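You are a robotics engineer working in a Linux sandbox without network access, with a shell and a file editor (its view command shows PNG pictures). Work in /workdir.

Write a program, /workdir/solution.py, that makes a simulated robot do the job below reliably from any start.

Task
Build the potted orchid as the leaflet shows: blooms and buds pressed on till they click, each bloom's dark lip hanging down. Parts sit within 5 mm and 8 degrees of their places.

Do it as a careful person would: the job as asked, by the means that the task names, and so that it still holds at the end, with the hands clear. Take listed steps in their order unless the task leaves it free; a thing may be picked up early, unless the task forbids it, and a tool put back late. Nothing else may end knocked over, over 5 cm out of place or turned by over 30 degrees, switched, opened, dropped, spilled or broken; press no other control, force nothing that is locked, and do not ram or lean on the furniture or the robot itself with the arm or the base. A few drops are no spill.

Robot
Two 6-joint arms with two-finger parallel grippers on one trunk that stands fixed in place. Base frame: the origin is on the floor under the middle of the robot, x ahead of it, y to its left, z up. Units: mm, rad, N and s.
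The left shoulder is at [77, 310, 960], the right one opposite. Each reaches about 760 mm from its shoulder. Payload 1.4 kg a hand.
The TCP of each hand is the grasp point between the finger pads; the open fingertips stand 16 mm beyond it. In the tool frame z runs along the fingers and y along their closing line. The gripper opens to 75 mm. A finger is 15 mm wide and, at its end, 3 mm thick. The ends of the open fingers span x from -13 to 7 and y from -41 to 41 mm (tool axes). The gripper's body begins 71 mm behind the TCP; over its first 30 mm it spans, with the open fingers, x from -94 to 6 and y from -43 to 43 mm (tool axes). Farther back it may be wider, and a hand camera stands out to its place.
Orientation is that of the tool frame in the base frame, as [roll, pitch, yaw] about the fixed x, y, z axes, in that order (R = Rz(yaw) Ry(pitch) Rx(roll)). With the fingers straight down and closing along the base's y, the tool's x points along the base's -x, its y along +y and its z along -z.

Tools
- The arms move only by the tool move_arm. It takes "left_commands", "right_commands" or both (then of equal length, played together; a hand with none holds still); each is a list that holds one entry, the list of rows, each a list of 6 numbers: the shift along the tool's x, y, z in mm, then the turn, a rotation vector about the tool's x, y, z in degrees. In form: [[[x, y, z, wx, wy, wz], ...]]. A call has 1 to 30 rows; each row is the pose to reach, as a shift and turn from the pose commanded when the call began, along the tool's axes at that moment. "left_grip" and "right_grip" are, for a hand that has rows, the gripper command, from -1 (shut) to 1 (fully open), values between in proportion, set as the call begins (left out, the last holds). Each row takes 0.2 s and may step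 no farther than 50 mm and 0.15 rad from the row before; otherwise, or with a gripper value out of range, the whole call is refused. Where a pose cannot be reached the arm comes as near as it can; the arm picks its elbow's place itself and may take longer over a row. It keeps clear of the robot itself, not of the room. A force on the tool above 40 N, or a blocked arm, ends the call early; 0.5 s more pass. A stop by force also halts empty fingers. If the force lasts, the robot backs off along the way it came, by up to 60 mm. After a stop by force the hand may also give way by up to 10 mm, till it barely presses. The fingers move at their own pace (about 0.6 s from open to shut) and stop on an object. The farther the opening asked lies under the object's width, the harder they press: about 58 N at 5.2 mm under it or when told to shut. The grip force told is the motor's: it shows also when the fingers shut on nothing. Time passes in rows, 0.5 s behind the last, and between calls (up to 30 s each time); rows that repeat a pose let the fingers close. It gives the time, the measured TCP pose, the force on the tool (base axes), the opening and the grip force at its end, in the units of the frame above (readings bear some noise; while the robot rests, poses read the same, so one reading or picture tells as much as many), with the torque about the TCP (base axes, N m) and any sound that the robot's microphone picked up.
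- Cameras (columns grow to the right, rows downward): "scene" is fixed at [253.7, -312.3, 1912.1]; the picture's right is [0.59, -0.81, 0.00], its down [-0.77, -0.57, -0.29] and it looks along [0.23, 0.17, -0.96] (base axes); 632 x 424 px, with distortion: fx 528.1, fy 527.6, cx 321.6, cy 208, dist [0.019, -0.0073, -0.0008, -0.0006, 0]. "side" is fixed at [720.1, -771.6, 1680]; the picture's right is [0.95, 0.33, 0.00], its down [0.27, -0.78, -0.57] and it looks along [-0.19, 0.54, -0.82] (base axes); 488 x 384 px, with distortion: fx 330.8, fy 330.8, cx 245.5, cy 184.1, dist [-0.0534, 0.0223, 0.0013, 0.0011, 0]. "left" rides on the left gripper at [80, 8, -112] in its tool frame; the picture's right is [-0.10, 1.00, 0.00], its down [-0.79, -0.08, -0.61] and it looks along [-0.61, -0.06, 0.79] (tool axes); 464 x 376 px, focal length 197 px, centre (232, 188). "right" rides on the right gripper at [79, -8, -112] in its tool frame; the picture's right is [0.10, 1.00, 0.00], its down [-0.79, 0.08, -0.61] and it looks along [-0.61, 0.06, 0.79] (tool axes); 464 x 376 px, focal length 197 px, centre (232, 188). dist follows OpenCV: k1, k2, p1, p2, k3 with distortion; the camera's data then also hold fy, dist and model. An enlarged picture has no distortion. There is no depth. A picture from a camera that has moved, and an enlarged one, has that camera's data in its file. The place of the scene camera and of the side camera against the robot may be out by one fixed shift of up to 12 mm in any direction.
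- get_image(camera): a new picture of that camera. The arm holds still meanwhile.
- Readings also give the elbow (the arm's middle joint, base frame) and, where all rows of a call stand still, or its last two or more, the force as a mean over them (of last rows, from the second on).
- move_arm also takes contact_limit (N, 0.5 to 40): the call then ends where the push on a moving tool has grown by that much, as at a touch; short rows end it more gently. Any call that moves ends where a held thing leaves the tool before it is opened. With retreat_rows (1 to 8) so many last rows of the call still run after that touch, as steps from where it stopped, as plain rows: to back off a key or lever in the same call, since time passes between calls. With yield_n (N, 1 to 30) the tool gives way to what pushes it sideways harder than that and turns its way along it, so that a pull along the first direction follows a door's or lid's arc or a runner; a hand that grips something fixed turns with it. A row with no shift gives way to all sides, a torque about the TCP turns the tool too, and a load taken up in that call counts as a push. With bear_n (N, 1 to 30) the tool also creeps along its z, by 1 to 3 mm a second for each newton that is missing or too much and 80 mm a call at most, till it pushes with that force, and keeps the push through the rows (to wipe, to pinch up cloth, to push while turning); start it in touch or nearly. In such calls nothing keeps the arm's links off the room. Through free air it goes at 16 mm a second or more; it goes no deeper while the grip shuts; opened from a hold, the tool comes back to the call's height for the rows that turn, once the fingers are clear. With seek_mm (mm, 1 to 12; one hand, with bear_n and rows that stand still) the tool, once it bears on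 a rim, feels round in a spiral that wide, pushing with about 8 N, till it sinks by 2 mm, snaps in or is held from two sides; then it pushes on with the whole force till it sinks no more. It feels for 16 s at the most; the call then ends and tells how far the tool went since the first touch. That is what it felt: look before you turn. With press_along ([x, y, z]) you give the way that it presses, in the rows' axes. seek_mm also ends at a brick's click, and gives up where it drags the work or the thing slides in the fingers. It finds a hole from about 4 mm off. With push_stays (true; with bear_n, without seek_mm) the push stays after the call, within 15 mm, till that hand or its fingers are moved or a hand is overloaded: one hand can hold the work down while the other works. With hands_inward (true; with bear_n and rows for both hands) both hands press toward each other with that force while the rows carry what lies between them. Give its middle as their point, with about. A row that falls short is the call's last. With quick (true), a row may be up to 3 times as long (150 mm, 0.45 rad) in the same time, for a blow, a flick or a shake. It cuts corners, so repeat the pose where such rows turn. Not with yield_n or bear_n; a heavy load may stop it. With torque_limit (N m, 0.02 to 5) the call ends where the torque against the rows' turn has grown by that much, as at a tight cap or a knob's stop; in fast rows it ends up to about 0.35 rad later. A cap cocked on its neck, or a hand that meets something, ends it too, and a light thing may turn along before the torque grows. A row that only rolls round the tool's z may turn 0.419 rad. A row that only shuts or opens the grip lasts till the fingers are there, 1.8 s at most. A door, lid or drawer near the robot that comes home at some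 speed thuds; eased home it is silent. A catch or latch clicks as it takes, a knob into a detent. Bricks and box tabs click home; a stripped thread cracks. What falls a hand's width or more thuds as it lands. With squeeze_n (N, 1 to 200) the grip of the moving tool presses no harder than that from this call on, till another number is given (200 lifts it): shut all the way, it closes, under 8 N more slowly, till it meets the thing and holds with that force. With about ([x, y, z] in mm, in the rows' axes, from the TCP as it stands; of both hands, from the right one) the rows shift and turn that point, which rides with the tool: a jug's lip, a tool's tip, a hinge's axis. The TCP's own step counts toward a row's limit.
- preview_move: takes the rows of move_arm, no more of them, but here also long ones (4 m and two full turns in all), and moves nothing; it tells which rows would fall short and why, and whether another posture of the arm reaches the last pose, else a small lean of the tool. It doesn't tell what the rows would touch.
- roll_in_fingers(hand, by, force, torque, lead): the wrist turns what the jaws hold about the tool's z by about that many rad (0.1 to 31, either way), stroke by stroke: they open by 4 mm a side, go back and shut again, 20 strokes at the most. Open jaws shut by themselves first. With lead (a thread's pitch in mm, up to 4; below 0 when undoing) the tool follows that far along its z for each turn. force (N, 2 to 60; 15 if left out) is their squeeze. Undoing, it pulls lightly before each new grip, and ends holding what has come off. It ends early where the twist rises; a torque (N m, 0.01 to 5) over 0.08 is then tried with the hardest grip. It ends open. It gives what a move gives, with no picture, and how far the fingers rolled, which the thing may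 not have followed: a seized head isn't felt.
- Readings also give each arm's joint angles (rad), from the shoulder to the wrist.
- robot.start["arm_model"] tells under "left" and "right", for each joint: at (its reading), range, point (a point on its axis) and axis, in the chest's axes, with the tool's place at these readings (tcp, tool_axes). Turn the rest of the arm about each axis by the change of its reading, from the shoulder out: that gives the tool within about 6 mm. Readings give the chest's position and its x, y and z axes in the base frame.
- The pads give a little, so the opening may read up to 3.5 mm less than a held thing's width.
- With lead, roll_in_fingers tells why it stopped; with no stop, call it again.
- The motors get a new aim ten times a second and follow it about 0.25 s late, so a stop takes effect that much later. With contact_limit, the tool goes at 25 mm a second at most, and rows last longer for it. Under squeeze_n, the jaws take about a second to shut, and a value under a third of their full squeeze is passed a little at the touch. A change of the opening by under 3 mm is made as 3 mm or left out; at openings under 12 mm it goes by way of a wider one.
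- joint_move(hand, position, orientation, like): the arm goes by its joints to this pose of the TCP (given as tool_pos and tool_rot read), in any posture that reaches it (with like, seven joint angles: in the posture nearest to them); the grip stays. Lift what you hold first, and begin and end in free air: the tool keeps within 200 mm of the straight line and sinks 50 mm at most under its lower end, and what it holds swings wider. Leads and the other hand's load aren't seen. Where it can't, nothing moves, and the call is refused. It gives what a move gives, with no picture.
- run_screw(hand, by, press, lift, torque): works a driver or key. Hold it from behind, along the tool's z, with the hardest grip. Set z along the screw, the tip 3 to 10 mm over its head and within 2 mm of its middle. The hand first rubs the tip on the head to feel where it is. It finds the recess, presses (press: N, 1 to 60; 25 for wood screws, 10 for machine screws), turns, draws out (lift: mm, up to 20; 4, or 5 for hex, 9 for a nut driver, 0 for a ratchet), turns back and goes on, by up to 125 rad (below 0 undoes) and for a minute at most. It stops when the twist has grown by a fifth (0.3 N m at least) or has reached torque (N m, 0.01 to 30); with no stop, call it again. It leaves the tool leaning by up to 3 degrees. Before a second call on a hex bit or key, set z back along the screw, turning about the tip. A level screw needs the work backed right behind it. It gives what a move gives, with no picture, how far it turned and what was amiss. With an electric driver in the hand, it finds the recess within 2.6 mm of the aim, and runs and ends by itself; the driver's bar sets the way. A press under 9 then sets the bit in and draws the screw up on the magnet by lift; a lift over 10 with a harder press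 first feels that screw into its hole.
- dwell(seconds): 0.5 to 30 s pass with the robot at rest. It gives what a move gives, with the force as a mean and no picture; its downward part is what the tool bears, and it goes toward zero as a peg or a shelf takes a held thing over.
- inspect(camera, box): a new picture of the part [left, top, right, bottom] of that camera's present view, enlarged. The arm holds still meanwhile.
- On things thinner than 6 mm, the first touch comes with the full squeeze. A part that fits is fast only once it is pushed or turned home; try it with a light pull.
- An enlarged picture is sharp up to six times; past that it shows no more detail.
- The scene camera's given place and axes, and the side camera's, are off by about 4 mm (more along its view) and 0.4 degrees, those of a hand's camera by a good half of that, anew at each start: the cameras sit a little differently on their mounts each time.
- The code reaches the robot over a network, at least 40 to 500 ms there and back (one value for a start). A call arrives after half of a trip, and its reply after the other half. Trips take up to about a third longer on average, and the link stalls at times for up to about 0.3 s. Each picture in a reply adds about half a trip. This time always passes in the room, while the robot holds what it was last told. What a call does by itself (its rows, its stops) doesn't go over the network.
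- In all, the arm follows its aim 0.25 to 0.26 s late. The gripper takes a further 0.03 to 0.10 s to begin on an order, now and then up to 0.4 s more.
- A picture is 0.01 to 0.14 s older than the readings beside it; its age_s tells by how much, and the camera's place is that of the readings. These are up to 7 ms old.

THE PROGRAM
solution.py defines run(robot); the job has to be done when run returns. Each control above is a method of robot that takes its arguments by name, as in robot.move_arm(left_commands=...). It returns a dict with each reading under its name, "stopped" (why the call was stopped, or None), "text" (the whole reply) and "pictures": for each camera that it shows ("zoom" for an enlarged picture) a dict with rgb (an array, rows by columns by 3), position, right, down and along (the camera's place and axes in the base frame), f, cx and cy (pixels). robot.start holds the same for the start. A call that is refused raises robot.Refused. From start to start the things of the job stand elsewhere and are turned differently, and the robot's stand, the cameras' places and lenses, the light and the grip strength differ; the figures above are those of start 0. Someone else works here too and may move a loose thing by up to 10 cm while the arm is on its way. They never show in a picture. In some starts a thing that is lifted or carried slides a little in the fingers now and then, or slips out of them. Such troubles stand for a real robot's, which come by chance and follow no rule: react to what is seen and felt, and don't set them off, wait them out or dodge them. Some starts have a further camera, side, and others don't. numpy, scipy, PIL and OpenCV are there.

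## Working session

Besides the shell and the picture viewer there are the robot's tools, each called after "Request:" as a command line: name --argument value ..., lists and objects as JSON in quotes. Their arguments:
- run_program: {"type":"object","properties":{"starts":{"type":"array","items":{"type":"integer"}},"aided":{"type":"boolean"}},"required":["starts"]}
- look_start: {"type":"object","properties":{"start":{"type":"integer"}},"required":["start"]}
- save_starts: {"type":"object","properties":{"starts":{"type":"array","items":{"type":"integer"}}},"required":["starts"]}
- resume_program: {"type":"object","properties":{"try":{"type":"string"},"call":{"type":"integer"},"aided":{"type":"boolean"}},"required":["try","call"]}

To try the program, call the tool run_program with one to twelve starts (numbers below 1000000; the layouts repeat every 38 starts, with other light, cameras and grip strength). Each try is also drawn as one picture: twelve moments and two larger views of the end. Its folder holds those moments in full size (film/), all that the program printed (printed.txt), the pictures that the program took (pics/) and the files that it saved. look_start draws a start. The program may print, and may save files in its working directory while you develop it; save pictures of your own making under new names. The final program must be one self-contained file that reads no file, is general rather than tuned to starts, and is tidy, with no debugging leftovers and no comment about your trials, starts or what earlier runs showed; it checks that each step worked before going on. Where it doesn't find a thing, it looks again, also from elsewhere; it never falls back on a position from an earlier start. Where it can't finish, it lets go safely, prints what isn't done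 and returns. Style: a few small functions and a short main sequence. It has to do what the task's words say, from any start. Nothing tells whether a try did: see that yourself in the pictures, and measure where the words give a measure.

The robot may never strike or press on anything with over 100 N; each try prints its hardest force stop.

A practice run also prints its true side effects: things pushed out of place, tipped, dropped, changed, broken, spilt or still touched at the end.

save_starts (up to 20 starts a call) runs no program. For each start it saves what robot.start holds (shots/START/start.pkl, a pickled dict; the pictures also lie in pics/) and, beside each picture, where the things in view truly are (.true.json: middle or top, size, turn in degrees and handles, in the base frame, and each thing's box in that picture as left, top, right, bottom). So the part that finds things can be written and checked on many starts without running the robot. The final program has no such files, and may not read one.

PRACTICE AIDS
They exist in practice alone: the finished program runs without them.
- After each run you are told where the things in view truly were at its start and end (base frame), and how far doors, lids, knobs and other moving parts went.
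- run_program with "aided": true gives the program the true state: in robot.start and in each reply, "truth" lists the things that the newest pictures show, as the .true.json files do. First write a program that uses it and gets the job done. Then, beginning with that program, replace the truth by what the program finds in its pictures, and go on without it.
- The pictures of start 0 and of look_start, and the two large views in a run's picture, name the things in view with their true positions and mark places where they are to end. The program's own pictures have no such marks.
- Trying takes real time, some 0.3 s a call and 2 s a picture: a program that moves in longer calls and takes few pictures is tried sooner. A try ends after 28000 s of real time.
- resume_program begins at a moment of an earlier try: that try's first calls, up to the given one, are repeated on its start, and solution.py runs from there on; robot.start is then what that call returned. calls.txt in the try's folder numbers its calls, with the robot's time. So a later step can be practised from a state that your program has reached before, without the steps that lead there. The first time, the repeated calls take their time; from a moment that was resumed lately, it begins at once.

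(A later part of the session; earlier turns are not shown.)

```bash
cd /workdir/dev/src; cat h_plan.py
```

```text
# ---------------------------------------------------------------- where the parts belong

class Seat:
    """A part's pose in the part that takes it. It goes in by depth against that part's z; the hand may leave it short by slack."""

    def __init__(self, kind, base, T, depth, slack):
        self.kind, self.base, self.T, self.depth, self.slack = kind, base, T, depth, slack
        self.variants = np.array([T @ turn(Z, roll) for roll in range(0, 360, 20 if kind == "bud" else 360)])

    def offset(self, thing, base):
        """How far a thing is out of this seat: across (mm), along (mm) and in angle (degrees)."""
        T = inv(base.T) @ thing.T
        miss = T[:3, 3] - self.T[:3, 3]
        return np.hypot(*miss[:2]), miss[2], angle(T[:3, 2], Z) if self.kind == "bud" else gap(T, self.T)[1]


def leaflet_steps():
    """The seats in the leaflet's order: long leaves, short leaves, then each spike with its blooms and its bud."""
    seats = [Seat(kind, "pot", turn(Z, heading) @ shift(out, 0, SOIL - LEAF_DEPTH), LEAF_DEPTH, 2)
             for kind, heading, out in (("long leaf", 90, 34), ("long leaf", -90, 34), ("short leaf", 0, 28), ("short leaf", 180, 28))]
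    for spike, y in ("tall spike", 14), ("short spike", -14):
        seats.append(Seat(spike, "pot", frame(-X, -Y, (0, y, SOIL - SPIKE_DEPTH)), SPIKE_DEPTH, 2))
        seats += [Seat("bloom" if root else "bud", spike, shift(x, y, COLLAR), PEG_TIP - COLLAR, 4.2) for x, y, root in PEGS[spike]]
    return seats


LEAF_DEPTH, SPIKE_DEPTH = 22.0, 35.0
SEATS = leaflet_steps()


def finished_plant(T):
    """The pot at T and all parts as they will sit in it."""
    parts = [Thing("pot", T)]
    for seat in SEATS:
        parts.append(Thing(seat.kind, seat.T, next(part for part in parts if part.kind == seat.base)))
    return parts


# ---------------------------------------------------------------- choosing grasps and places

BACK_OFF = 40.0  # mm from which the fingers come straight to a grasp
LIFT = 35.0 * Z
HOVER = 20.0  # mm short of its hole at which a part is first looked at
PINCH_ROOM = 18.0  # mm by which the fingers open wider than what they pinch
WEAK = 2.6  # the cost from which a grasp will do for carrying, but not for pushing a part home
DIRECT, RELAYED = "direct", "relayed"
DETOUR = 1.6  # the cost of laying a thing down on its way
AWKWARD = 4.0  # the cost from which two hands are too cramped to work at one peg
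POT_ROOM = 14.0  # mm kept free beside the pot's way


def grip_sites(kind):
    """Where the fingers can hold a thing: middle, closing direction, width, and how much less it is liked."""
    if kind == "bloom":
        return [((0, 0, 13.5), (np.cos(a), np.sin(a), 0), 44.5, 0) for a in np.radians(range(0, 180, 10))]
    if kind == "bud":
        rolled = [(np.sin(a), np.cos(a), 0) for a in np.radians([0, 15, -15, 30, -30])]
        return [((0, 0, z), y, width, cost + abs(y[0])) for y in rolled for z, width, cost in ((17, 15.4, 0), (7, 10, 0.3))]
    if "leaf" in kind:
        rib, normal, half = BLADES[kind]
        return ([((x, 0, z), Y, 14, -x / 8) for x in (0, -2) for z in (33, 30, 27)] + [((0, 0, z), X, 5, 0.3) for z in (31, 28)]
                + [((-2, 0, 33), (-0.4 * roll, 1, roll), 14 + 11 * abs(roll), WEAK + abs(roll)) for roll in (0.25, -0.25, 0.45, -0.45)]
                + [(rib[i], Y + normal[i] * roll, 2 * half[i], WEAK + 5 * abs(roll)) for i, roll in ((5, 0), (6, 0), (7, 0), (6, 0.2), (6, -0.2))]
                + [(rib[i] + Y * side * (half[i] - 8), normal[i], 6, WEAK + i / 20) for i in (3, 5, 7) for side in (1, -1)])
    stem, sites = STEMS[kind], [((0, 39, 0), X, 10, 0.5)]
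    for i in range(8, 130, 8):
        across = np.cross(unit(stem[i + 1] - stem[i - 1]), Z)
        sites += [(stem[i], across * np.cos(a) + Z * np.sin(a), 6, abs(i - 45) / 60 + abs(a)) for a in np.radians([0, 20, -20, 40, -40])]
    return sites + [((x, y, 2), (np.cos(a), np.sin(a), 0), 9.5, np.hypot(x, y) / 150 if np.hypot(x, y) < 170 else WEAK)
                    for x, y, _ in PEGS[kind] for a in np.radians(range(0, 180, 15))]


def between_pads(points, spare=1.5):
    """The opening at which the fingers meet some points (tool frame), if they come a little off."""
    x, y, z = points.T
    low, high, inner = (np.interp(spare - z, -FINGER[:, 0], FINGER[:, i]) for i in (1, 2, 3))
    return 2 * (np.abs(y) - inner)[(z < FINGER[0, 0] + spare) & (x > low - spare) & (x < high + spare)].max(initial=0)


class Grasps:
    """Tool poses in a thing's frame that hold it, with the fingers' width, their opening before and after, and a cost."""

    def __init__(self, kind):
        rows = [(frame(y, X if abs(y[0]) < 0.9 else Z, c) @ turn(Z, a) @ turn(X, flip) @ shift(-1.5, 0, -depth), w, cost + (depth - 7) / 15)
                for c, y, w, cost in grip_sites(kind) for a in range(0, 360, 6) for flip in (90, -90) for depth in (11.5, 7, 9.5)[:2 + (kind == "bud")]]
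        T, width, cost = (np.array(v) for v in zip(*rows))
        tree, keep = cKDTree(MODELS[kind].skin(1.2)), np.flatnonzero((np.abs(T[:, 2, 2]) > 0.45) | (kind not in STEMS))
        for back, wider, least in (0, 1, -0.6), (0, 15, 2.5), (12, 15, 2.5), (25, 15, 2.5):
            parts = np.array_split(keep, len(keep) // 1000 + 1)
            keep = np.concatenate([k[gap_to(tree, carry(T[k] @ shift(z=-back), hand_balls(width[k] + wider)), 3).min(1) > least] for k in parts])
        if "leaf" in kind:
            keep = [k for k in keep if cost[k] >= WEAK or between_pads(apply(inv(T[k]), tree.data)) < width[k] + 0.8]
        self.T, self.width, self.cost = T[keep], width[keep], cost[keep]
        self.opening, self.release = self.width + 15, np.maximum(self.width + 9, 14)
        if kind == "bloom":
            self.cost += np.arccos(-self.T[:, 2, 2].clip(-1, 1))
        if kind == "bud":
            self.cost += np.maximum(-self.T[:, 2, 2] - 0.5, 0)

    def likeness(self, k):
        """For each grasp, how like one of them it is (0 to 1)."""
        return np.maximum(1 - np.linalg.norm((self.T - self.T[k]) * [1, 1, 1, 0.04], axis=(1, 2)), 0)


grasps_of = functools.lru_cache(None)(Grasps)


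class Station:
    """Poses, any of which will do, at which a hand takes or leaves a thing; the way out from there, and the obstacles.

    pinches tells for each arm how its partner could pinch the thing home meanwhile: costs and the room that the partner takes.
    """

    def __init__(self, poses, away, space, firm=False, pinches=None):
        self.poses, self.away, self.space, self.firm, self.pinches = np.reshape(poses, (-1, 4, 4)), away, space, firm, pinches
        self.known = {}

    def crowding(self, arm, poses, openings):
        """For tool poses there: a cost for lack of room, infinite where the hand can't come and go."""
        keys = [(arm, T.tobytes(), opening) for T, opening in zip(poses, openings)]
        new = [i for i, key in enumerate(keys) if key not in self.known]
        if new:
            self.known.update(zip([keys[i] for i in new], self.measure(arm, poses[new], openings[new])))
        return np.array([self.known[key] for key in keys])

    def measure(self, arm, poses, openings):
        cost = self.partnering(arm, poses, openings) if self.pinches else np.zeros(len(poses))
        left = np.flatnonzero(np.isfinite(cost))
        for out, back, least in (0, 0, -2.6), (0, BACK_OFF, 4), (1, 0, 2), (0, 4, 0), (0, 18, 1.5), (0.5, 0, 1):
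            if len(left) and (self.away.any() or not out):
                room = self.space.room(arm, shift(*out * self.away) @ poses[left] @ shift(z=-back), openings[left], enough=least + 4)
                cost[left] += np.where(room > least, (least + 4 - room) / 8, np.inf)
                left = left[room > least]
        for pivot in (-12, -7, 7, 12) if self.firm and len(left) else ():
            room = self.space.room(arm, poses[left] @ pivoted(Y, pivot), openings[left], enough=0)
            cost[left] += np.clip(-1 - room, 0, 4) * 20 / pivot ** 2
        return cost

    def partnering(self, arm, poses, openings):
        balls, cost = arm.balls(arm.kin.inverse(poses)[0], openings - 10), np.full(len(poses), np.inf)
        for effort, partner in self.pinches[arm]:
            left = np.flatnonzero(cost > effort / 3)
            left = left[partner.clearance(balls[left, :2 * len(FINGER_BALLS):3], 2, False) > 1.5]
            room = partner.clearance(balls[left], 6, False)
            cost[left] = np.minimum(cost[left], np.where(room > 1.5, effort / 3 + (6 - room) / 8, np.inf))
        return cost


def swept(cell, arm, P, opening):
    """An arm that comes straight to a tool pose, as an obstacle."""
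    qs = arm.joints(P @ np.array([shift(z=-back) for back in (0, BACK_OFF / 2, BACK_OFF)]))
    return Space(cell.table, [], np.concatenate(arm.balls(qs, opening)), berth=0)


def seat_station(cell, seat, plant):
    """Where a hand leaves a part in its seat, on a plant built so far; on a peg, if it can be, with room for the other hand to pinch."""
    base, short, space, pinches = next(part for part in plant if part.kind == seat.base), seat.slack / 2, Space(cell.table, plant), {}
    if seat.base != "pot":
        poses, cost = clear_pinches(cell.table, seat.kind, base.T @ seat.T, plant)
        for arm in cell.arms:
            costs = rank_pinches(arm, seat.kind, poses, cost, space, 100)
            pinches[cell.other(arm)] = [(costs[k], swept(cell, arm, poses[k], pinch_opening(seat.kind))) for k in some_of(costs / 2, 20, cell.rng)]
    for partners in pinches, None:
        station = Station(base.T @ shift(z=short) @ seat.variants, base.T[:3, 2] * (seat.depth - short + HOVER), space, True, partners)
        if not partners or easiest(cell.arms, seat.kind, goal=station) < AWKWARD:
            return station


def strain(arm, poses):
    """For tool poses: a cost for being near the end of the arm's reach, infinite beyond, or near where it had a setback."""
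    qs, margin = arm.kin.inverse(poses)
    cost = 6 * np.maximum(0.3 - margin, 0) + sum(1.5 * np.maximum(1 - travel(qs, q) / 300, 0) for q in arm.setbacks)
    return np.where(margin > 0.05, cost, np.inf).reshape(poses.shape[:-2])


def rank(arm, cost, stops, wanted=1):
    """Costs of options that each take the hand to some stops (station, tool poses, openings), the cheapest few at least."""
    cost = cost + sum(strain(arm, poses) for _, poses, _ in stops)
    order, total = np.argsort(cost, kind="stable")[:np.isfinite(cost).sum()], np.full(len(cost), np.inf)
    for i in range(0, len(order), 100):
        part = order[i:i + 100]
        if (total < cost[part[0]] + 0.4).sum() >= wanted:
            break
        total[part] = cost[part]
        for station, poses, openings in stops:
            part = part[np.isfinite(total[part])]
            total[part] += station.crowding(arm, poses[part], np.broadcast_to(openings, len(cost))[part])
    return total


def rank_grasps(arm, kind, start=None, goal=None, wanted=1):
    """For each grasp, the cost of taking a thing at one station and of leaving it at another; either may be left out."""
    grasps, n = grasps_of(kind), len(goal.poses) if goal else 1
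    k = np.tile(np.arange(len(grasps.T)), n)
    stops = [(goal, (goal.poses[:, None] @ grasps.T).reshape(-1, 4, 4), grasps.release[k])] if goal else []
    stops += [(start, start.poses @ grasps.T[k], grasps.opening[k])] if start else []
    cost = np.where((grasps.cost >= WEAK) & bool(goal and goal.firm), np.inf, grasps.cost)
    cost += sum(0.8 * grasps.likeness(i) for tried, i in arm.tried if tried == kind)
    return rank(arm, cost[k], stops, wanted).reshape(n, -1).min(0)


def cheapest(arms, costs):
    """Cost, arm and number of the best option, given a function that tells an arm's costs."""
    options = [(np.r_[costs(arm), np.inf], arm) for arm in arms]
    return min(((cost.min(), arm, cost.argmin()) for cost, arm in options), key=lambda option: option[0])


def easiest(arms, kind, start=None, goal=None):
    return min(rank_grasps(arm, kind, start, goal).min() for arm in arms)


def some_of(costs, n, rng):
    """The numbers of up to n finite costs, mostly of the cheapest."""
    return np.argsort(costs + rng.exponential(0.7, len(costs)))[:min(n, np.isfinite(costs).sum())]


def beside_hand(cell, kind, local, width, costs):
    """The costs of grasps, with more for coming near a hand that holds the thing at local, and then opens and draws back."""
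    grasps, k, total = grasps_of(kind), some_of(costs, 250, cell.rng), np.full(len(costs), np.inf)
    giver = carry(np.array([shift(z=-back) for back in (0, 0, 15, 30)]), hand_balls(width + np.array([0, 15, 15, 15])))
    space = Space(cell.table, [], giver.reshape(-1, 4), berth=0)
    total[k] = costs[k] + 1 + (local @ grasps.T[k])[:, 2, 2]
    for back in 0, 20, 40:
        k = k[np.isfinite(total[k])]
        room = space.clearance(carry(local @ grasps.T[k] @ shift(z=-back), hand_balls(grasps.opening[k])), 12, False)
        total[k] += np.where(room > 3, (12 - room) / 12, np.inf)
    return total


def rank_relays(cell, arm, kind, start, goal):
    """For some grasps, the cost of taking a thing at one station and of handing it over for the other hand to leave at another."""
    grasps, first = grasps_of(kind), rank_grasps(arm, kind, start, wanted=400)
    second, total = rank_grasps(cell.other(arm), kind, goal=goal, wanted=100), np.full(len(first), np.inf)
    for k in some_of(first / 3, 30, cell.rng):
        total[k] = first[k] / 2 + beside_hand(cell, kind, inv(grasps.T[k]), grasps.width[k], second).min()
    return total


def best_grasp(cell, thing, goal, arms=None, relayed=False):
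    start, ranking = Station(thing.T, LIFT * thing.loose, cell.space(without=[thing])), functools.partial(rank_relays, cell) if relayed else rank_grasps
    return cheapest(arms or cell.arms, lambda arm: ranking(arm, thing.kind, start, goal))


def find_meeting(cell, giver, goal):
    """A tool pose in mid-air at which the other hand can take over what a hand holds, and its grasp, which suits a goal."""
    thing, taker, space, grasps = giver.held, cell.other(giver), cell.space(), grasps_of(giver.held.kind)
    costs = beside_hand(cell, thing.kind, thing.local, giver.width, rank_grasps(taker, thing.kind, goal=goal, wanted=300))
    ks, poses = some_of(2 * costs, 25, cell.rng), np.tile(np.eye(4), (12000, 1, 1))
    poses[:, :3, :3] = Rotation.random(len(poses), cell.rng).as_matrix()
    poses[:, :3, 3] = cell.rng.uniform((cell.table[0, 0] + 80, -300, TABLE + 80), (600, 300, TABLE + 400), (len(poses), 3))
    poses = poses[np.isfinite(strain(giver, poses))]
    cost = costs[ks] + (strain(giver, poses) + poses[:, 2, 3] / 300)[:, None] + strain(taker, poses[:, None] @ thing.local @ grasps.T[ks])
    best = np.argsort(cost.min(1, initial=np.inf))[:400]
    for i in best[space.room(giver, poses[best], giver.width, giver.load, 25) >= 25]:
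        if np.isfinite(cost[i]).any():
            k, backs = ks[cost[i].argmin()], np.array([shift(z=-back) for back in (0, 40, 80)])
            coming, giving = poses[i] @ thing.local @ grasps.T[k] @ backs, Space(cell.table, [], giver.balls(giver.joints(poses[i]))[0], berth=0)
            if min(space.room(giver, poses[i] @ backs, giver.width).min(), space.room(taker, coming, grasps.opening[k]).min(),
                   4 * giving.room(taker, coming, grasps.opening[k]).min()) > 11:
                return poses[i], k
    raise Trouble(f"the hands can't pass a {thing.kind} on")


def resting_places(cell, thing, up, shunned=np.zeros((0, 3))):
    """Poses in which a thing could be laid down that way up, clear of all else and of some shunned points. Small things may lie on boards."""
    others = [t for t in cell.things if t is not thing and t.kind not in ("leaflet", "pad") + FIXTURES * (thing.kind in FLOWERS)]
    tree = cKDTree(np.concatenate([t.skin for t in others] + [shunned])[:, :2])
    paper = cKDTree(cell.all("leaflet")[0].skin)
    rng, low, high = cell.rng, cell.table[0] + 40, (700, cell.table[1, 1] - 40)
    poses = np.array([shift(*rng.uniform(low, high), 0) @ level(up, rng.uniform(0, 360)) @ shift(*-thing.model.middle) for _ in range(8000)])
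    points = apply(poses, thing.model.skin(9))
    points[..., 2] += TABLE - points[..., 2].min()
    free = inside(cell.table, points).min(1) > 25
    if "spike" not in thing.kind:
        free &= ground(cell.things, points, 6).max(1) == ground(cell.things, points, -6).min(1)
    free[free] = tree.query(points[free][..., :2], distance_upper_bound=20)[0].min(1) > 18
    free[free] = paper.query(points[free], distance_upper_bound=50)[0].min(1) > 45
    return np.array([settle(thing.kind, T, cell.things) for T in poses[free][:2500]]).reshape(-1, 4, 4)


def handiness(places, kind, costs, rng):
    """For resting poses of one tilt: how well some arms get there with the grasps that have a finite cost for them (0: not at all)."""
    grasps, total = grasps_of(kind), np.zeros(len(places))
    for arm in costs if len(places) else ():
        which = np.flatnonzero(np.isfinite(costs[arm]))
        balls = carry(places[0] @ grasps.T[which], hand_balls(grasps.opening[which]))
        which = which[(balls[..., 2] - balls[..., 3]).min(1, initial=FAR) > apply(places[0], MODELS[kind].vertices)[:, 2].min() - 2]
        if len(which):
            which = which[some_of(costs[arm][which], 70, rng)]
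            total += np.exp(-costs[arm][which] - 2 * strain(arm, places[:, None] @ grasps.T[which])).sum(1)
    return total


def find_stopover(cell, thing, goal, shunned=np.zeros((0, 3)), future=()):
    """A station to lay a thing down at, and the cost of going on to a goal by way of it. future: parts to come.

    If there is none to go on from, it is one where an arm that suits the goal, or else any, can take the thing easily.
    """
    kind, now, later = thing.kind, cell.space(without=[thing]), cell.space(without=[thing], more=future)
    start, places = Station(thing.T, LIFT, now), {}
    onward, anyhow = {arm: rank_grasps(arm, kind, goal=goal, wanted=300) for arm in cell.arms}, dict.fromkeys(cell.arms, grasps_of(kind).cost)
    nearer = {arm: anyhow[arm] for arm in cell.arms if np.isfinite(onward[arm]).any()}
    for aim, takers in (goal, onward), (None, nearer), (None, anyhow):
        for up in dict.fromkeys([tuple(LAID[kind]), tuple(min(RESTS[kind], key=lambda up: angle(up, thing.T[2, :3])))]):
            if up not in places:
                poses = resting_places(cell, thing, up, np.concatenate([shunned] + [part.skin for part in future]))
                places[up] = poses, handiness(poses, kind, {arm: rank_grasps(arm, kind, start, wanted=300) for arm in cell.arms}, cell.rng)
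            poses, there = places[up]
            score, options = np.minimum(there, 0.3) * np.sqrt(handiness(poses, kind, takers, cell.rng)), []
            for T in poses[some_of(np.where(score > 0, -4 * np.log(score + 1e-30), np.inf), 30, cell.rng)]:
                if len(options) < 4:
                    stopover = Station(T, LIFT, now)
                    cost = easiest(takers, kind, Station(T, LIFT, later), aim) + easiest(cell.arms, kind, start, stopover) / 2
                    options += [(cost + max(1 - inside(cell.table, T[:3, 3]) / 130, 0), stopover)] if cost < np.inf else []
            if options:
                cost, stopover = min(options, key=lambda option: option[0])
                return cost if aim else 20.0 if takers is nearer else 40.0, stopover
    return np.inf, None


def choose_way(cell, things, goal, detour):
    """One of some things, rather a left one, and its way to a goal: direct, relayed by the other hand, or over a stopover."""
    def best():
        return min(options, key=lambda option: option[0] - option[1].middle[1] / 300)

    kind, options = things[0].kind, [(best_grasp(cell, thing, goal)[0], thing, DIRECT) for thing in things]
    fair = easiest(cell.arms, kind, goal=goal) + detour + 0.5
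    if best()[0] > fair:
        options += [(best_grasp(cell, thing, goal, relayed=True)[0], thing, RELAYED) for thing in things if kind not in FLOWERS]
    for thing in sorted(things, key=lambda thing: best_grasp(cell, thing, None)[0] - thing.middle[1] / 300)[:3] if best()[0] > fair else ():
        cost, stopover = find_stopover(cell, thing, goal)
        options.insert(0, (cost + detour, thing, stopover))
        if best()[0] < fair + 2:
            break
    if best()[0] >= 20:
        options += [(best_grasp(cell, thing, goal, relayed=True)[0], thing, RELAYED) for thing in things if kind in FLOWERS]
    return best()[1:]


def find_spare_place(cell, arm):
    """A resting pose for what a hand holds, however it holds it."""
    thing, space, options = arm.held, cell.space(), []
    for up in RESTS[thing.kind]:
        places = resting_places(cell, thing, up)
        poses = shift(z=LIFT[2]) @ places @ inv(thing.local)
        room = space.room(arm, poses, arm.width + 20, enough=LIFT[2])
        cost = strain(arm, poses) - room / 8 + angle(up, LAID[thing.kind]) / 60 - np.minimum(inside(cell.table, places[:, :3, 3]), 120) / 60
        options += [(c, T) for c, T in zip(cost[room > 5], places[room > 5])]
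    if not options:
        raise Trouble(f"there is no room to lay down a {thing.kind}")
    return min(options, key=lambda option: option[0])[1]


@functools.lru_cache(None)
def pinch_poses(kind):
    """Tool poses, in the frame of a bloom or bud on its peg, with a finger before it and one behind the peg; their costs and span."""
    top = MODELS[kind].vertices[:, 2].max() + 2
    rows = [(shift(z=top / 2 - 3.5) @ turn(Z, heading) @ turn(X, 90 + tilt) @ turn(Z, roll) @ shift(z=tilt / 20 - 11) @ turn(Z, flip) @ shift(-1.5),
             tilt / 12 + abs(roll) / 10) for heading in range(0, 360, 5) for tilt in (0, 7, 14) for roll in (0, -7, 7) for flip in (0, 180)]
    return *(np.array(v) for v in zip(*rows)), top + 7


def pinch_opening(kind):
    return pinch_poses(kind)[2] + PINCH_ROOM


def clear_pinches(table, kind, T, rest):
    """The pinches of a part seated at T that keep the hand off the rest of the plant, and their costs."""
    poses, cost, span = pinch_poses(kind)
    poses, space = T @ poses, Space(table, rest)
    keep = np.flatnonzero(poses[:, 2, 2] < 0.2)
    for wider, back, least in (3, 0, -1), (PINCH_ROOM, 0, 1.5), (PINCH_ROOM, 16, 1.5), (PINCH_ROOM, 32, 2):
        keep = keep[space.clearance(carry(poses[keep] @ shift(z=-back), hand_balls(span + wider)), 3, False) > least] if len(keep) else keep
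    return poses[keep], cost[keep]


def rank_pinches(arm, kind, poses, cost, space, wanted=1):
    return rank(arm, cost, [(Station(poses, 0 * Z, space), poses, pinch_opening(kind))], wanted)


def pot_path(start, end):
    """Poses on the pot's way to its place; the last stretch goes straight toward the robot."""
    before = shift(np.clip(start[0, 3] - end[0, 3], 0, 25)) @ end
    legs = [(A, B, int(max(np.array(gap(A, B)) / (5, 3))) + 1) for A, B in ((start, before), (before, end))]
    return np.array([between(A, B, (i + 1) / n) for A, B, n in legs for i in range(n)])


def pot_track(start, end):
    """Points that the pot's sides sweep over on its way."""
    sides = [apply(turn(Z, a), box([50.5], np.linspace(-50.5, 50.5, 15), [0])) for a in range(0, 360, 90)]
    return apply(pot_path(start, end), np.concatenate(sides)).reshape(-1, 3)


def in_track(thing, track):
    return cKDTree(track[:, :2]).query(apply(thing.T, thing.model.skin(5))[:, :2], distance_upper_bound=POT_ROOM)[0].min() < POT_ROOM


def choose_pot_place(cell):
    """Where the pot can be dragged to so that the arms reach its slots from above and pinch every peg, with few things in the way."""
    plant = finished_plant(shift(z=TABLE))
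    needs = [clear_pinches(cell.table, part.kind, part.T, plant[:i]) for i, part in enumerate(plant) if part.kind in FLOWERS]
    needs.append((np.array([shift(-24, 0, TABLE + SOIL + 20) @ turn(Y, 180) @ turn(Z, roll) for roll in (0, 180)]), 0))
    nearest = max([apply(rack.T, rack.model.vertices)[:, 0].max() for rack in cell.all("rack")] + [cell.table[0, 0] + 120]) + 58
    near = [t for t in cell.things if t.loose and np.linalg.norm(t.middle - cell.pot.middle) < 350 + t.model.radius]

    @functools.lru_cache(None)
    def reach(x, y, yaw):
        T = shift(x, y) @ turn(Z, yaw)
        return min(max((arm.kin.inverse(T @ poses)[1] - 0.03 * cost).max() for arm in cell.arms) for poses, cost in needs)

    def merit(x, y, yaw):
        track = pot_track(cell.pot.T, shift(x, y, TABLE) @ turn(Z, yaw))
        if (ground(cell.things, track, 4) > TABLE).any():
            return -1
        effort = sum(0.02 + 0.04 * ("spike" in t.kind) for t in near if in_track(t, track)) + abs(y - cell.pot.T[1, 3]) / 8e3 + abs(yaw) / 1e3
        effort += np.interp(y, (-75, -30, 0), (0, 0.05, 0.15))
        return min(reach(x, y, yaw - 2.5), reach(x, y, yaw + 2.5), 0.2) - effort

    x, y, yaw = max(box(max(nearest, 430) + np.arange(0, 60, 18), range(-165, 166, 15), range(-10, 11, 5)), key=lambda place: merit(*place))
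    return shift(x, y, TABLE) @ turn(Z, yaw)
```

```bash
cd /workdir/dev; cat hook.py debug.py ed.py build.sh lg.sh; cat common.py; cat /tmp/t20.py
```

```text
DEPTH=[0]
def brief(a):
    if isinstance(a,Arm): return a.side
    if isinstance(a,Thing): return '%s@%s'%(a.kind,a.middle.round().astype(int))
    if isinstance(a,Seat): return '#%d %s'%(SEATS.index(a),a.kind)
    if isinstance(a,(list,tuple)) and len(a)<4: return '['+','.join(filter(None,map(brief,a)))+']'
    if isinstance(a,(str,int,bool,np.integer,np.bool_)): return str(a)
    if isinstance(a,float): return '%.1f'%a
    if isinstance(a,np.ndarray) and a.shape==(4,4): return 'T%s'%a[:3,3].round()
    if isinstance(a,Station): return 'S%s'%a.poses[0,:3,3].round()
    return ''
def note(*a): print(' '*DEPTH[0]+'[%d|%d]'%(R[0].n,R[0].last['t']),*a)
def traced(name,result=False):
    f=globals()[name]
    @functools.wraps(f)
    def g(*a,**k):
        note(name,*filter(None,map(brief,a))); DEPTH[0]+=1; c=time.process_time()
        try:
            r=f(*a,**k)
            if result: note('->',brief(r),'cpu %.1f'%(time.process_time()-c))
            return r
        except Trouble as e:
            if not getattr(e,'told',0): note('TROUBLE',e); e.told=1
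            raise
        finally: DEPTH[0]-=1
    globals()[name]=g
for _n in 'calibrate place_pot make_room build_step review free_hands search sweep examine grasp check_hold lay_down move_aside drag_pot put_in regrip release hand_over ease_off'.split(): traced(_n)
for _n in 'choose_pot_place find_stopover find_meeting find_spare_place pinch check_seat watch'.split(): traced(_n,True)
_refine=refine; LAST=[None]
def refine(estimates):
    LAST[0]=_refine(estimates); return LAST[0]
_locate=locate
def locate(cell,things,views):
    before=[t.T for t in things]; name='f%04d'%R[0].n
    if KEEP:
        with open(name+'.pk','wb') as f: _P(f).dump(([(t.kind,t.T,brief(t.parent)) for t in cell.things],[cell.things.index(t) for t in things],[(np.clip(v.rgb*120,0,255).astype(np.uint8),v.f,v.centre,v.camera,v.depth.astype(np.float16),v.doubt) for v in views],[(a.T,a.width) for a in cell.arms]))
    ok=_locate(cell,things,views); es=cell.estimates(things,views)
    last=LAST[0] if len(LAST[0])==len(things) and ok and np.allclose(LAST[0][0].T,things[0].T) else fit(es,(3,))
    save_fit(last,name)
    note('locate',ok,*['%s %.2f %s'%(t.kind,e.share,rel(b,t.T).round(1)) for t,e,b in zip(things,last,before)])
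    return ok
KEEP=False
_offset=Seat.offset
def _off(s,thing,base):
    r=_offset(s,thing,base); note('   offset %.1f %.1f %.1fdeg'%r,rel(base.T@s.T,thing.T).round(1)); return r
Seat.offset=_off
_grip=Arm.grip
def _g(s,width,force=200):
    _grip(s,width,force)
    if not width: note('shut',s.side,force,'N width',s.width)
Arm.grip=_g
def _moved(name):
    f=getattr(Arm,name)
    def g(s,T,*a,**k):
        f(s,T,*a,**k); note(name,s.side,a[2:3] if name=='wiggle' else '','miss',(s.T[:3,3]-T[:3,3]).round(1),'%.1fdeg'%gap(s.T,T)[1],'F',R[0].last[s.side+'_contact_force'])
    setattr(Arm,name,g)
for _n in 'approach wiggle enter'.split(): _moved(_n)
_take=Arm.take
def _t(s,thing):
    _take(s,thing); note('take',s.side,thing.kind,'tcp in thing',inv(thing.local)[:3,3].round(1),'z',inv(thing.local)[:3,2],'y',inv(thing.local)[:3,1],'tilt %.0f'%angle(s.T[:3,2],-Z))
Arm.take=_t
_attempt=attempt
def attempt(cell,step,*details,**k):
    CELL[0]=cell; checkpoint(cell,'c_'+step.__name__+''.join('%02d'%SEATS.index(d) for d in details)+'b'*os.path.exists('c_review.pkl'))
    return _attempt(cell,step,*details,**k)
CELL=[None]
def guarded(f,*a):
    try: f(*a)
    except Exception: print(traceback.format_exc()); say(traceback.format_exc()[-600:])
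    say('done',len(CELL[0].done),'troubles',LIMIT['seen'],'calls',R[0].n,'t',R[0].last['t'],'pics',R[0].pics,'cpu',round(time.process_time()),'real',round(time.time()-T00))
_run=run
def run(robot): guarded(_run,Counted(robot))
LIMIT=dict(troubles=10,real=5400,seen=0)
_recover=free_hands
def free_hands(cell):
    LIMIT['seen']+=1
    if LIMIT['seen']>LIMIT['troubles']: checkpoint(cell,'c_end'); raise RuntimeError('too many troubles')
    _recover(cell)
_attempt2=attempt
def attempt(cell,step,*details,**k):
    if time.time()-T00>LIMIT['real']: checkpoint(cell,'c_end'); raise RuntimeError('time')
    return _attempt2(cell,step,*details,**k)
TRACE=[]
_send=Arm.send
def _s(s,poses,**k):
    try: _send(s,poses,**k)
    finally: TRACE.append((R[0].n,s.side,s.nominal.inverse(np.array(poses))[0].astype(np.float32),s.read,s.width,R[0].last[s.side+'_contact_force']))
Arm.send=_s
_guarded=guarded
def guarded(f,*a):
    _guarded(f,*a); pickle.dump(TRACE,open('trace.pkl','wb'))


# ================= dev only
import pickle,time,json,os,traceback
from PIL import Image
np.set_printoptions(precision=2,suppress=True,linewidth=200)
say=print
def print(*a,**k):
    with open('log.txt','a') as f: say(*a,**k,file=f)
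class Counted:
    def __init__(s,robot,n=0): s.r=robot; s.n=n; s.start=robot.start; s.Refused=robot.Refused; s.truth=robot.start.get('truth'); s.last=robot.start; s.pics=0; R[0]=s
    def __getattr__(s,name):
        def f(**k):
            r=getattr(s.r,name)(**k); s.n+=1; s.last=r if 't' in r and name!='inspect' else s.last; s.pics+=name=='inspect'
            if r.get('truth') and r['pictures']: s.truth=r['truth']
            for line in r['text'].split('\n'):
                if name!='inspect' and not line.startswith(('t:','left_','right_','chest')) and 'joints allow' not in line and line.strip(): print('  [%d] TXT'%s.n,line[:200])
            return r
        return f
R=[None]
class _P(pickle.Pickler):
    def persistent_id(s,o):
        if isinstance(o,type) and globals().get(o.__name__) is o and not o.__module__.startswith(('scipy','numpy','PIL')): return ('c',o.__name__)
        if isinstance(o,Counted): return ('r',0)
        if isinstance(o,Model):
            for k,m in MODELS.items():
                if m is o: return ('m',k)
        if isinstance(o,Seat): return ('s',SEATS.index(o))
def checkpoint(cell,name,extra=None):
    cell.extra=extra; cell.n=cell.robot.n; lenses=cell.lenses
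    cell.lenses={k:dict(v,rgb=np.zeros((*v['rgb'].shape[:2],0),np.uint8)) for k,v in lenses.items()}
    with open(name+'.pkl','wb') as f: _P(f).dump(cell)
    cell.lenses=lenses
    print('CHECKPOINT',name,'call',cell.n,'t',round(cell.robot.last['t']),'pics',cell.robot.pics,'cpu',round(time.process_time()),'real',round(time.time()-T00))
T00=time.time()
def restore(path,robot=None):
    r=robot and Counted(robot)
    class U(pickle.Unpickler):
        def persistent_load(s,p): return globals()[p[1]] if p[0]=='c' else r if p[0]=='r' else MODELS[p[1]] if p[0]=='m' else SEATS[p[1]]
    cell=U(open(path,'rb')).load()
    if r: r.n=cell.n
    return cell
def overlay(estimates,j):
    view=estimates[0].views[j]; img=np.clip(view.rgb*150,0,255).astype(np.uint8).copy()
    for e,col in zip(estimates,((255,255,0),(0,255,255),(255,0,0))):
        a,n,c=outline(e.views[j],e.model,e.T,4)
        for x,y in np.round(e.views[j].project(apply(e.T,a))).astype(int):
            if 0<=x<img.shape[1] and 0<=y<img.shape[0]: img[y,x]=col
    cv2.putText(img,' '.join('%.2f'%e.share for e in estimates),(3,14),0,0.5,(255,255,0),1)
    return img
def save_fit(estimates,name):
    ims=[overlay(estimates,j) for j in range(len(estimates[0].views))]; h=max(i.shape[0] for i in ims)
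    Image.fromarray(np.concatenate([np.pad(i,((0,h-i.shape[0]),(0,0),(0,0))) for i in ims],1)).save(name+'.jpg',quality=85)
def rel(A,B): return twist(inv(A)@B)*[1,1,1,57.3,57.3,57.3]
def snap(cell,arm,point,radius,name):
    v=cell.photo(arm,point,radius); Image.fromarray(np.clip(v.rgb*150,0,255).astype(np.uint8)).save(name+'.jpg',quality=88); return v
"""sub(file, old, new): exact unique replacement in dev/src"""
import glob
def sub(f,old,new):
    p=glob.glob('/workdir/dev/src/%s_*.py'%f)[0] if len(f)==1 else f
    s=open(p).read(); assert s.count(old)==1,(p,s.count(old),old[:60]); open(p,'w').write(s.replace(old,new))
def redef(f,name,new):
    """replace a top-level def/class, or a method (name with 4 leading blanks)"""
    import re
    p=glob.glob('/workdir/dev/src/%s_*.py'%f)[0]; s=open(p).read(); ind=name[:len(name)-len(name.lstrip())]
    m=re.search(r'^%s(def|class) %s\b.*?(?=^\n*%s|\Z)'%(ind,name.strip(),r'\n(?=\S)' if not ind else r'\n(?= {0,4}\S)'),s,re.S|re.M); assert m,name
    if new: s=s[:m.start()]+new.strip('\n')+'\n'+s[m.end():]
    else: s=s[:m.start()]+s[m.end():].lstrip('\n')
    open(p,'w').write(s)
#!/bin/bash
cd /workdir; cat dev/src/*.py > solution.py
if [ -n "$1" ]; then cat dev/debug.py >> solution.py; for f in "$@"; do cat dev/$f.py >> solution.py; done; fi
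python -m py_compile solution.py
#!/bin/bash
# compact log: dev/lg.sh RUN_DIR [from-regex]
awk -v pat="${2:-.}" '$0~pat{f=1} f' /workdir/runs/$1/log.txt | sed 's/^ *//' | awk '
/offset/{printf "(%s %s %s) ", $3,$4,$5; next}
/ approach (left|right)/{printf "A "; next}
/wiggle/{f=$4; gsub(/[(),]|np.float64/,"",f); printf "W%s ", (f+0>0?f+0:""); next}
/ enter /{printf "E "; next}
/locate True/{next}
/check_hold|release|watch|-> True|-> T\[|-> S\[|choose_pot|find_stop| grasp |check_seat|-> \[[0-9-]/{next}
/ shut /{printf "shut%s=%s ",$4,$7; next}
/ take /{sub(/tcp in thing/,""); printf "%s ",$0; next}
/CHECKPOINT/{printf "\n# %s call %s t %s real %s", $2,$4,$6,$12; next}
/build_step #|Traceback|  File|^File|\^\^|~~/{next}
/TXT/{printf "<%s %s %s %s> ",$3,$4,$5,$6; next}
/examine|put_in/{printf "%s %s %s ",$1,$2,$3; next}
{printf "\n%s ", substr($0,1,140)}'; echo
import glob,pickle,json,sys,time
for f in sorted(glob.glob('/workdir/dev/src/*.py')): exec(compile(open(f).read(),f,'exec'))
exec(open('/workdir/dev/debug.py').read()); print=say
from PIL import Image
np.set_printoptions(precision=2,suppress=True,linewidth=200)
def loadpic(path):
    p=json.load(open(path[:-4]+'.json')); p['rgb']=np.array(Image.open(path).convert('RGB')); return p
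def draw(view,model,T,img=None,col=(255,255,0),up=1):
    if img is None: img=np.clip(view.rgb*170,0,255).astype(np.uint8).copy(); img=cv2.resize(img,None,fx=up,fy=up,interpolation=cv2.INTER_CUBIC)
    a,n,c=outline(view,model,T,3)
    if len(a):
      for p in view.project(apply(T,a)):
        x,y=np.round((p+.5)*up-.5).astype(int)
        if 0<=x<img.shape[1] and 0<=y<img.shape[0]: img[y,x]=col
    return img
def sheet(imgs,out,cols=4,scale=1):
    if scale!=1: imgs=[cv2.resize(i,None,fx=scale,fy=scale,interpolation=cv2.INTER_AREA) for i in imgs]
    h=max(i.shape[0] for i in imgs);w=max(i.shape[1] for i in imgs); rows=(len(imgs)+cols-1)//cols
    M=np.zeros((h*rows,w*cols,3),np.uint8)
    for k,i in enumerate(imgs): M[(k//cols)*h:(k//cols)*h+i.shape[0],(k%cols)*w:(k%cols)*w+i.shape[1]]=i
    Image.fromarray(M).save(out)
def label(img,t):
    cv2.putText(img,str(t),(3,14),cv2.FONT_HERSHEY_SIMPLEX,0.5,(255,255,0),1); return img
def greywhite(rgb):
    x=rgb.reshape(-1,3).astype(float); s=x.sum(1); k=(s>np.percentile(s,50))&((x.max(1)-x.min(1))<0.25*x.max(1))
    return np.median(x[k],0) if k.sum()>50 else np.full(3,130.)
def bundle(make,params,obs,sig,rounds=(6,4,3,3),spreads=None,verbose=True):
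    """obs: list of dict(views=[...],T=pose,spread=info,prior=pose). Refines shape params and the poses."""
    params=np.array(params,float); p0=params.copy(); n=len(params)
    for reach in rounds:
        cache={}
        def shape(arg):
            if arg not in cache:
                mk=make if arg is None else lambda p:make(p,arg)
                m=mk(params); cache[arg]=m,np.stack([(mk(params+np.eye(n)[k]*1e-3).vertices-m.vertices)/1e-3 for k in range(n)],-1)
            return cache[arg]
        H=np.diag(np.asarray(sig,float)**-2.0*np.ones(n)); g=H@(p0-params); R=[]
        for o in obs:
            m,dV=shape(o.get('arg'))
            o['T'],o['share'],_=fit(m,o['T'],o['views'],o['spread'],(reach,reach),o.get('prior'))
            T=o['T']; A=np.zeros((6+n,6+n)); A[:6,:6]=o['spread']; bb=np.zeros(6+n)
            if o.get('prior') is not None: bb[:6]=o['spread']@twist(inv(T)@o['prior'])
            for view in o['views']:
                a,b,t,normal,colour=outline(view,m,T,3.0)
                if len(a)<8: continue
                local=m.vertices[a]+(m.vertices[b]-m.vertices[a])*t[:,None]
                miss,clear=find_edges(view,view.project(apply(T,local)),normal,colour,reach)
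                M=inv(view.camera)@T; c=apply(M,local)
                slope=(np.c_[normal,-np.sum(normal*c[:,:2],1)/c[:,2]]*(view.f/c[:,2:]))@M[:3,:3]
                d=dV[a]+(dV[b]-dV[a])*t[:,None,None]
                Jm=np.c_[slope,np.cross(local,slope),np.einsum('nc,nck->nk',slope,d)]
                w=(clear>0.3)/(1+(miss/max(reach/2.5,1))**2)**2*0.25
                A+=Jm.T@(Jm*w[:,None]); bb+=Jm.T@(miss*w); R.append(np.abs(miss[clear>0.3]))
            S=A[6:,:6]@np.linalg.inv(A[:6,:6]); H+=A[6:,6:]-S@A[:6,6:]; g+=bb[6:]-S@bb[:6]
        params+=np.linalg.solve(H,g)
        if verbose: print('reach',reach,'median miss px',np.median(np.concatenate(R)).round(3),'share',np.mean([o['share'] for o in obs]).round(3))
    return params,np.sqrt(np.diag(np.linalg.inv(H)))
def run_pics(run):
    """call number -> path of the zoom picture"""
    calls=[int(l.split()[0]) for l in open(f'/workdir/runs/{run}/calls.txt') if l.split()[-1]=='inspect']
    files=sorted(glob.glob(f'/workdir/runs/{run}/pics/*_zoom.png'),key=lambda f:int(f.split('/')[-1].split('_')[0]))
    return dict(zip(calls,files))
exec(open('/workdir/dev/common.py').read())
run='038_start9'; cell=restore(f'/workdir/runs/{run}/c_end.pkl'); pics=run_pics(run)
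def view_of(n):
    p=loadpic(pics[n]); C=camera_of(p)
    best=None
    for arm in cell.arms:
        q,m=arm.nominal.inverse(C@inv(arm.given_mount))
        if m[0]>0.05 and (best is None or abs(q[0][0])<best[0]): best=(abs(q[0][0]),arm,q[0])
    spot=C[:3,3]+C[:3,2]*(TABLE-C[2,3])/C[2,2]
    out=[]
    for arm in cell.arms:
        q,m=arm.nominal.inverse(C@inv(arm.given_mount))
        out.append((arm,q[0],m[0]))
    return p,out
ns=[1221,1230,1234,1242]; views=[]
for n in ns:
    p,out=view_of(n)
    prev=[l for l in open(f'/workdir/runs/{run}/calls.txt') if int(l.split()[0])==n]
    v0=View(p,np.ones(3)); spot=v0.at_height(np.array(v0.shape[::-1])/2,TABLE)
    arm=cell.arms[int(spot[1]<0)]; arm.read=[o for o in out if o[0] is arm][0][1]
    v=View(p,cell.whites[arm.side],arm.eye); v.cover_balls(arm.balls(arm.q)[0]); v.hide(PALM,arm.T); views.append(v)
    print(n,arm.side,spot.round(),[pt.round() for pt in patches(cell,v,'bloom')[1]])
print(len(cell.all('bloom')))
imgs=[]
for i,j in itertools.permutations(range(4),2):
    if i<j:
        t0=time.time(); th=find_stray(cell,'bloom',[views[i],views[j]])
        print(ns[i],ns[j],th and (th.middle.round(),th.T[:3,2].round(2),th.T[2,:3].round(2)),'%.0fs'%(time.time()-t0))
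        if th:
            if (i,j)==(0,1):
                for a in cell.arms: a.tried=[]; a.setbacks=[]
                seat=[s for s in SEATS if s not in cell.seated][0]; goal=seat_station(cell,seat,cell.plant); print('grasp',best_grasp(cell,th,None)[0],best_grasp(cell,th,goal)[0]); w=choose_way(cell,[th],goal,DETOUR)[1]; print(w if isinstance(w,str) or w is None else w.poses[0].round(2))
            cell.things.remove(th); c=views[i].crop(th.middle,45); imgs.append(cv2.resize(draw(c,th.model,th.T,up=2),(240,240)))
if imgs: sheet(imgs,'/tmp/m.png',6)
```

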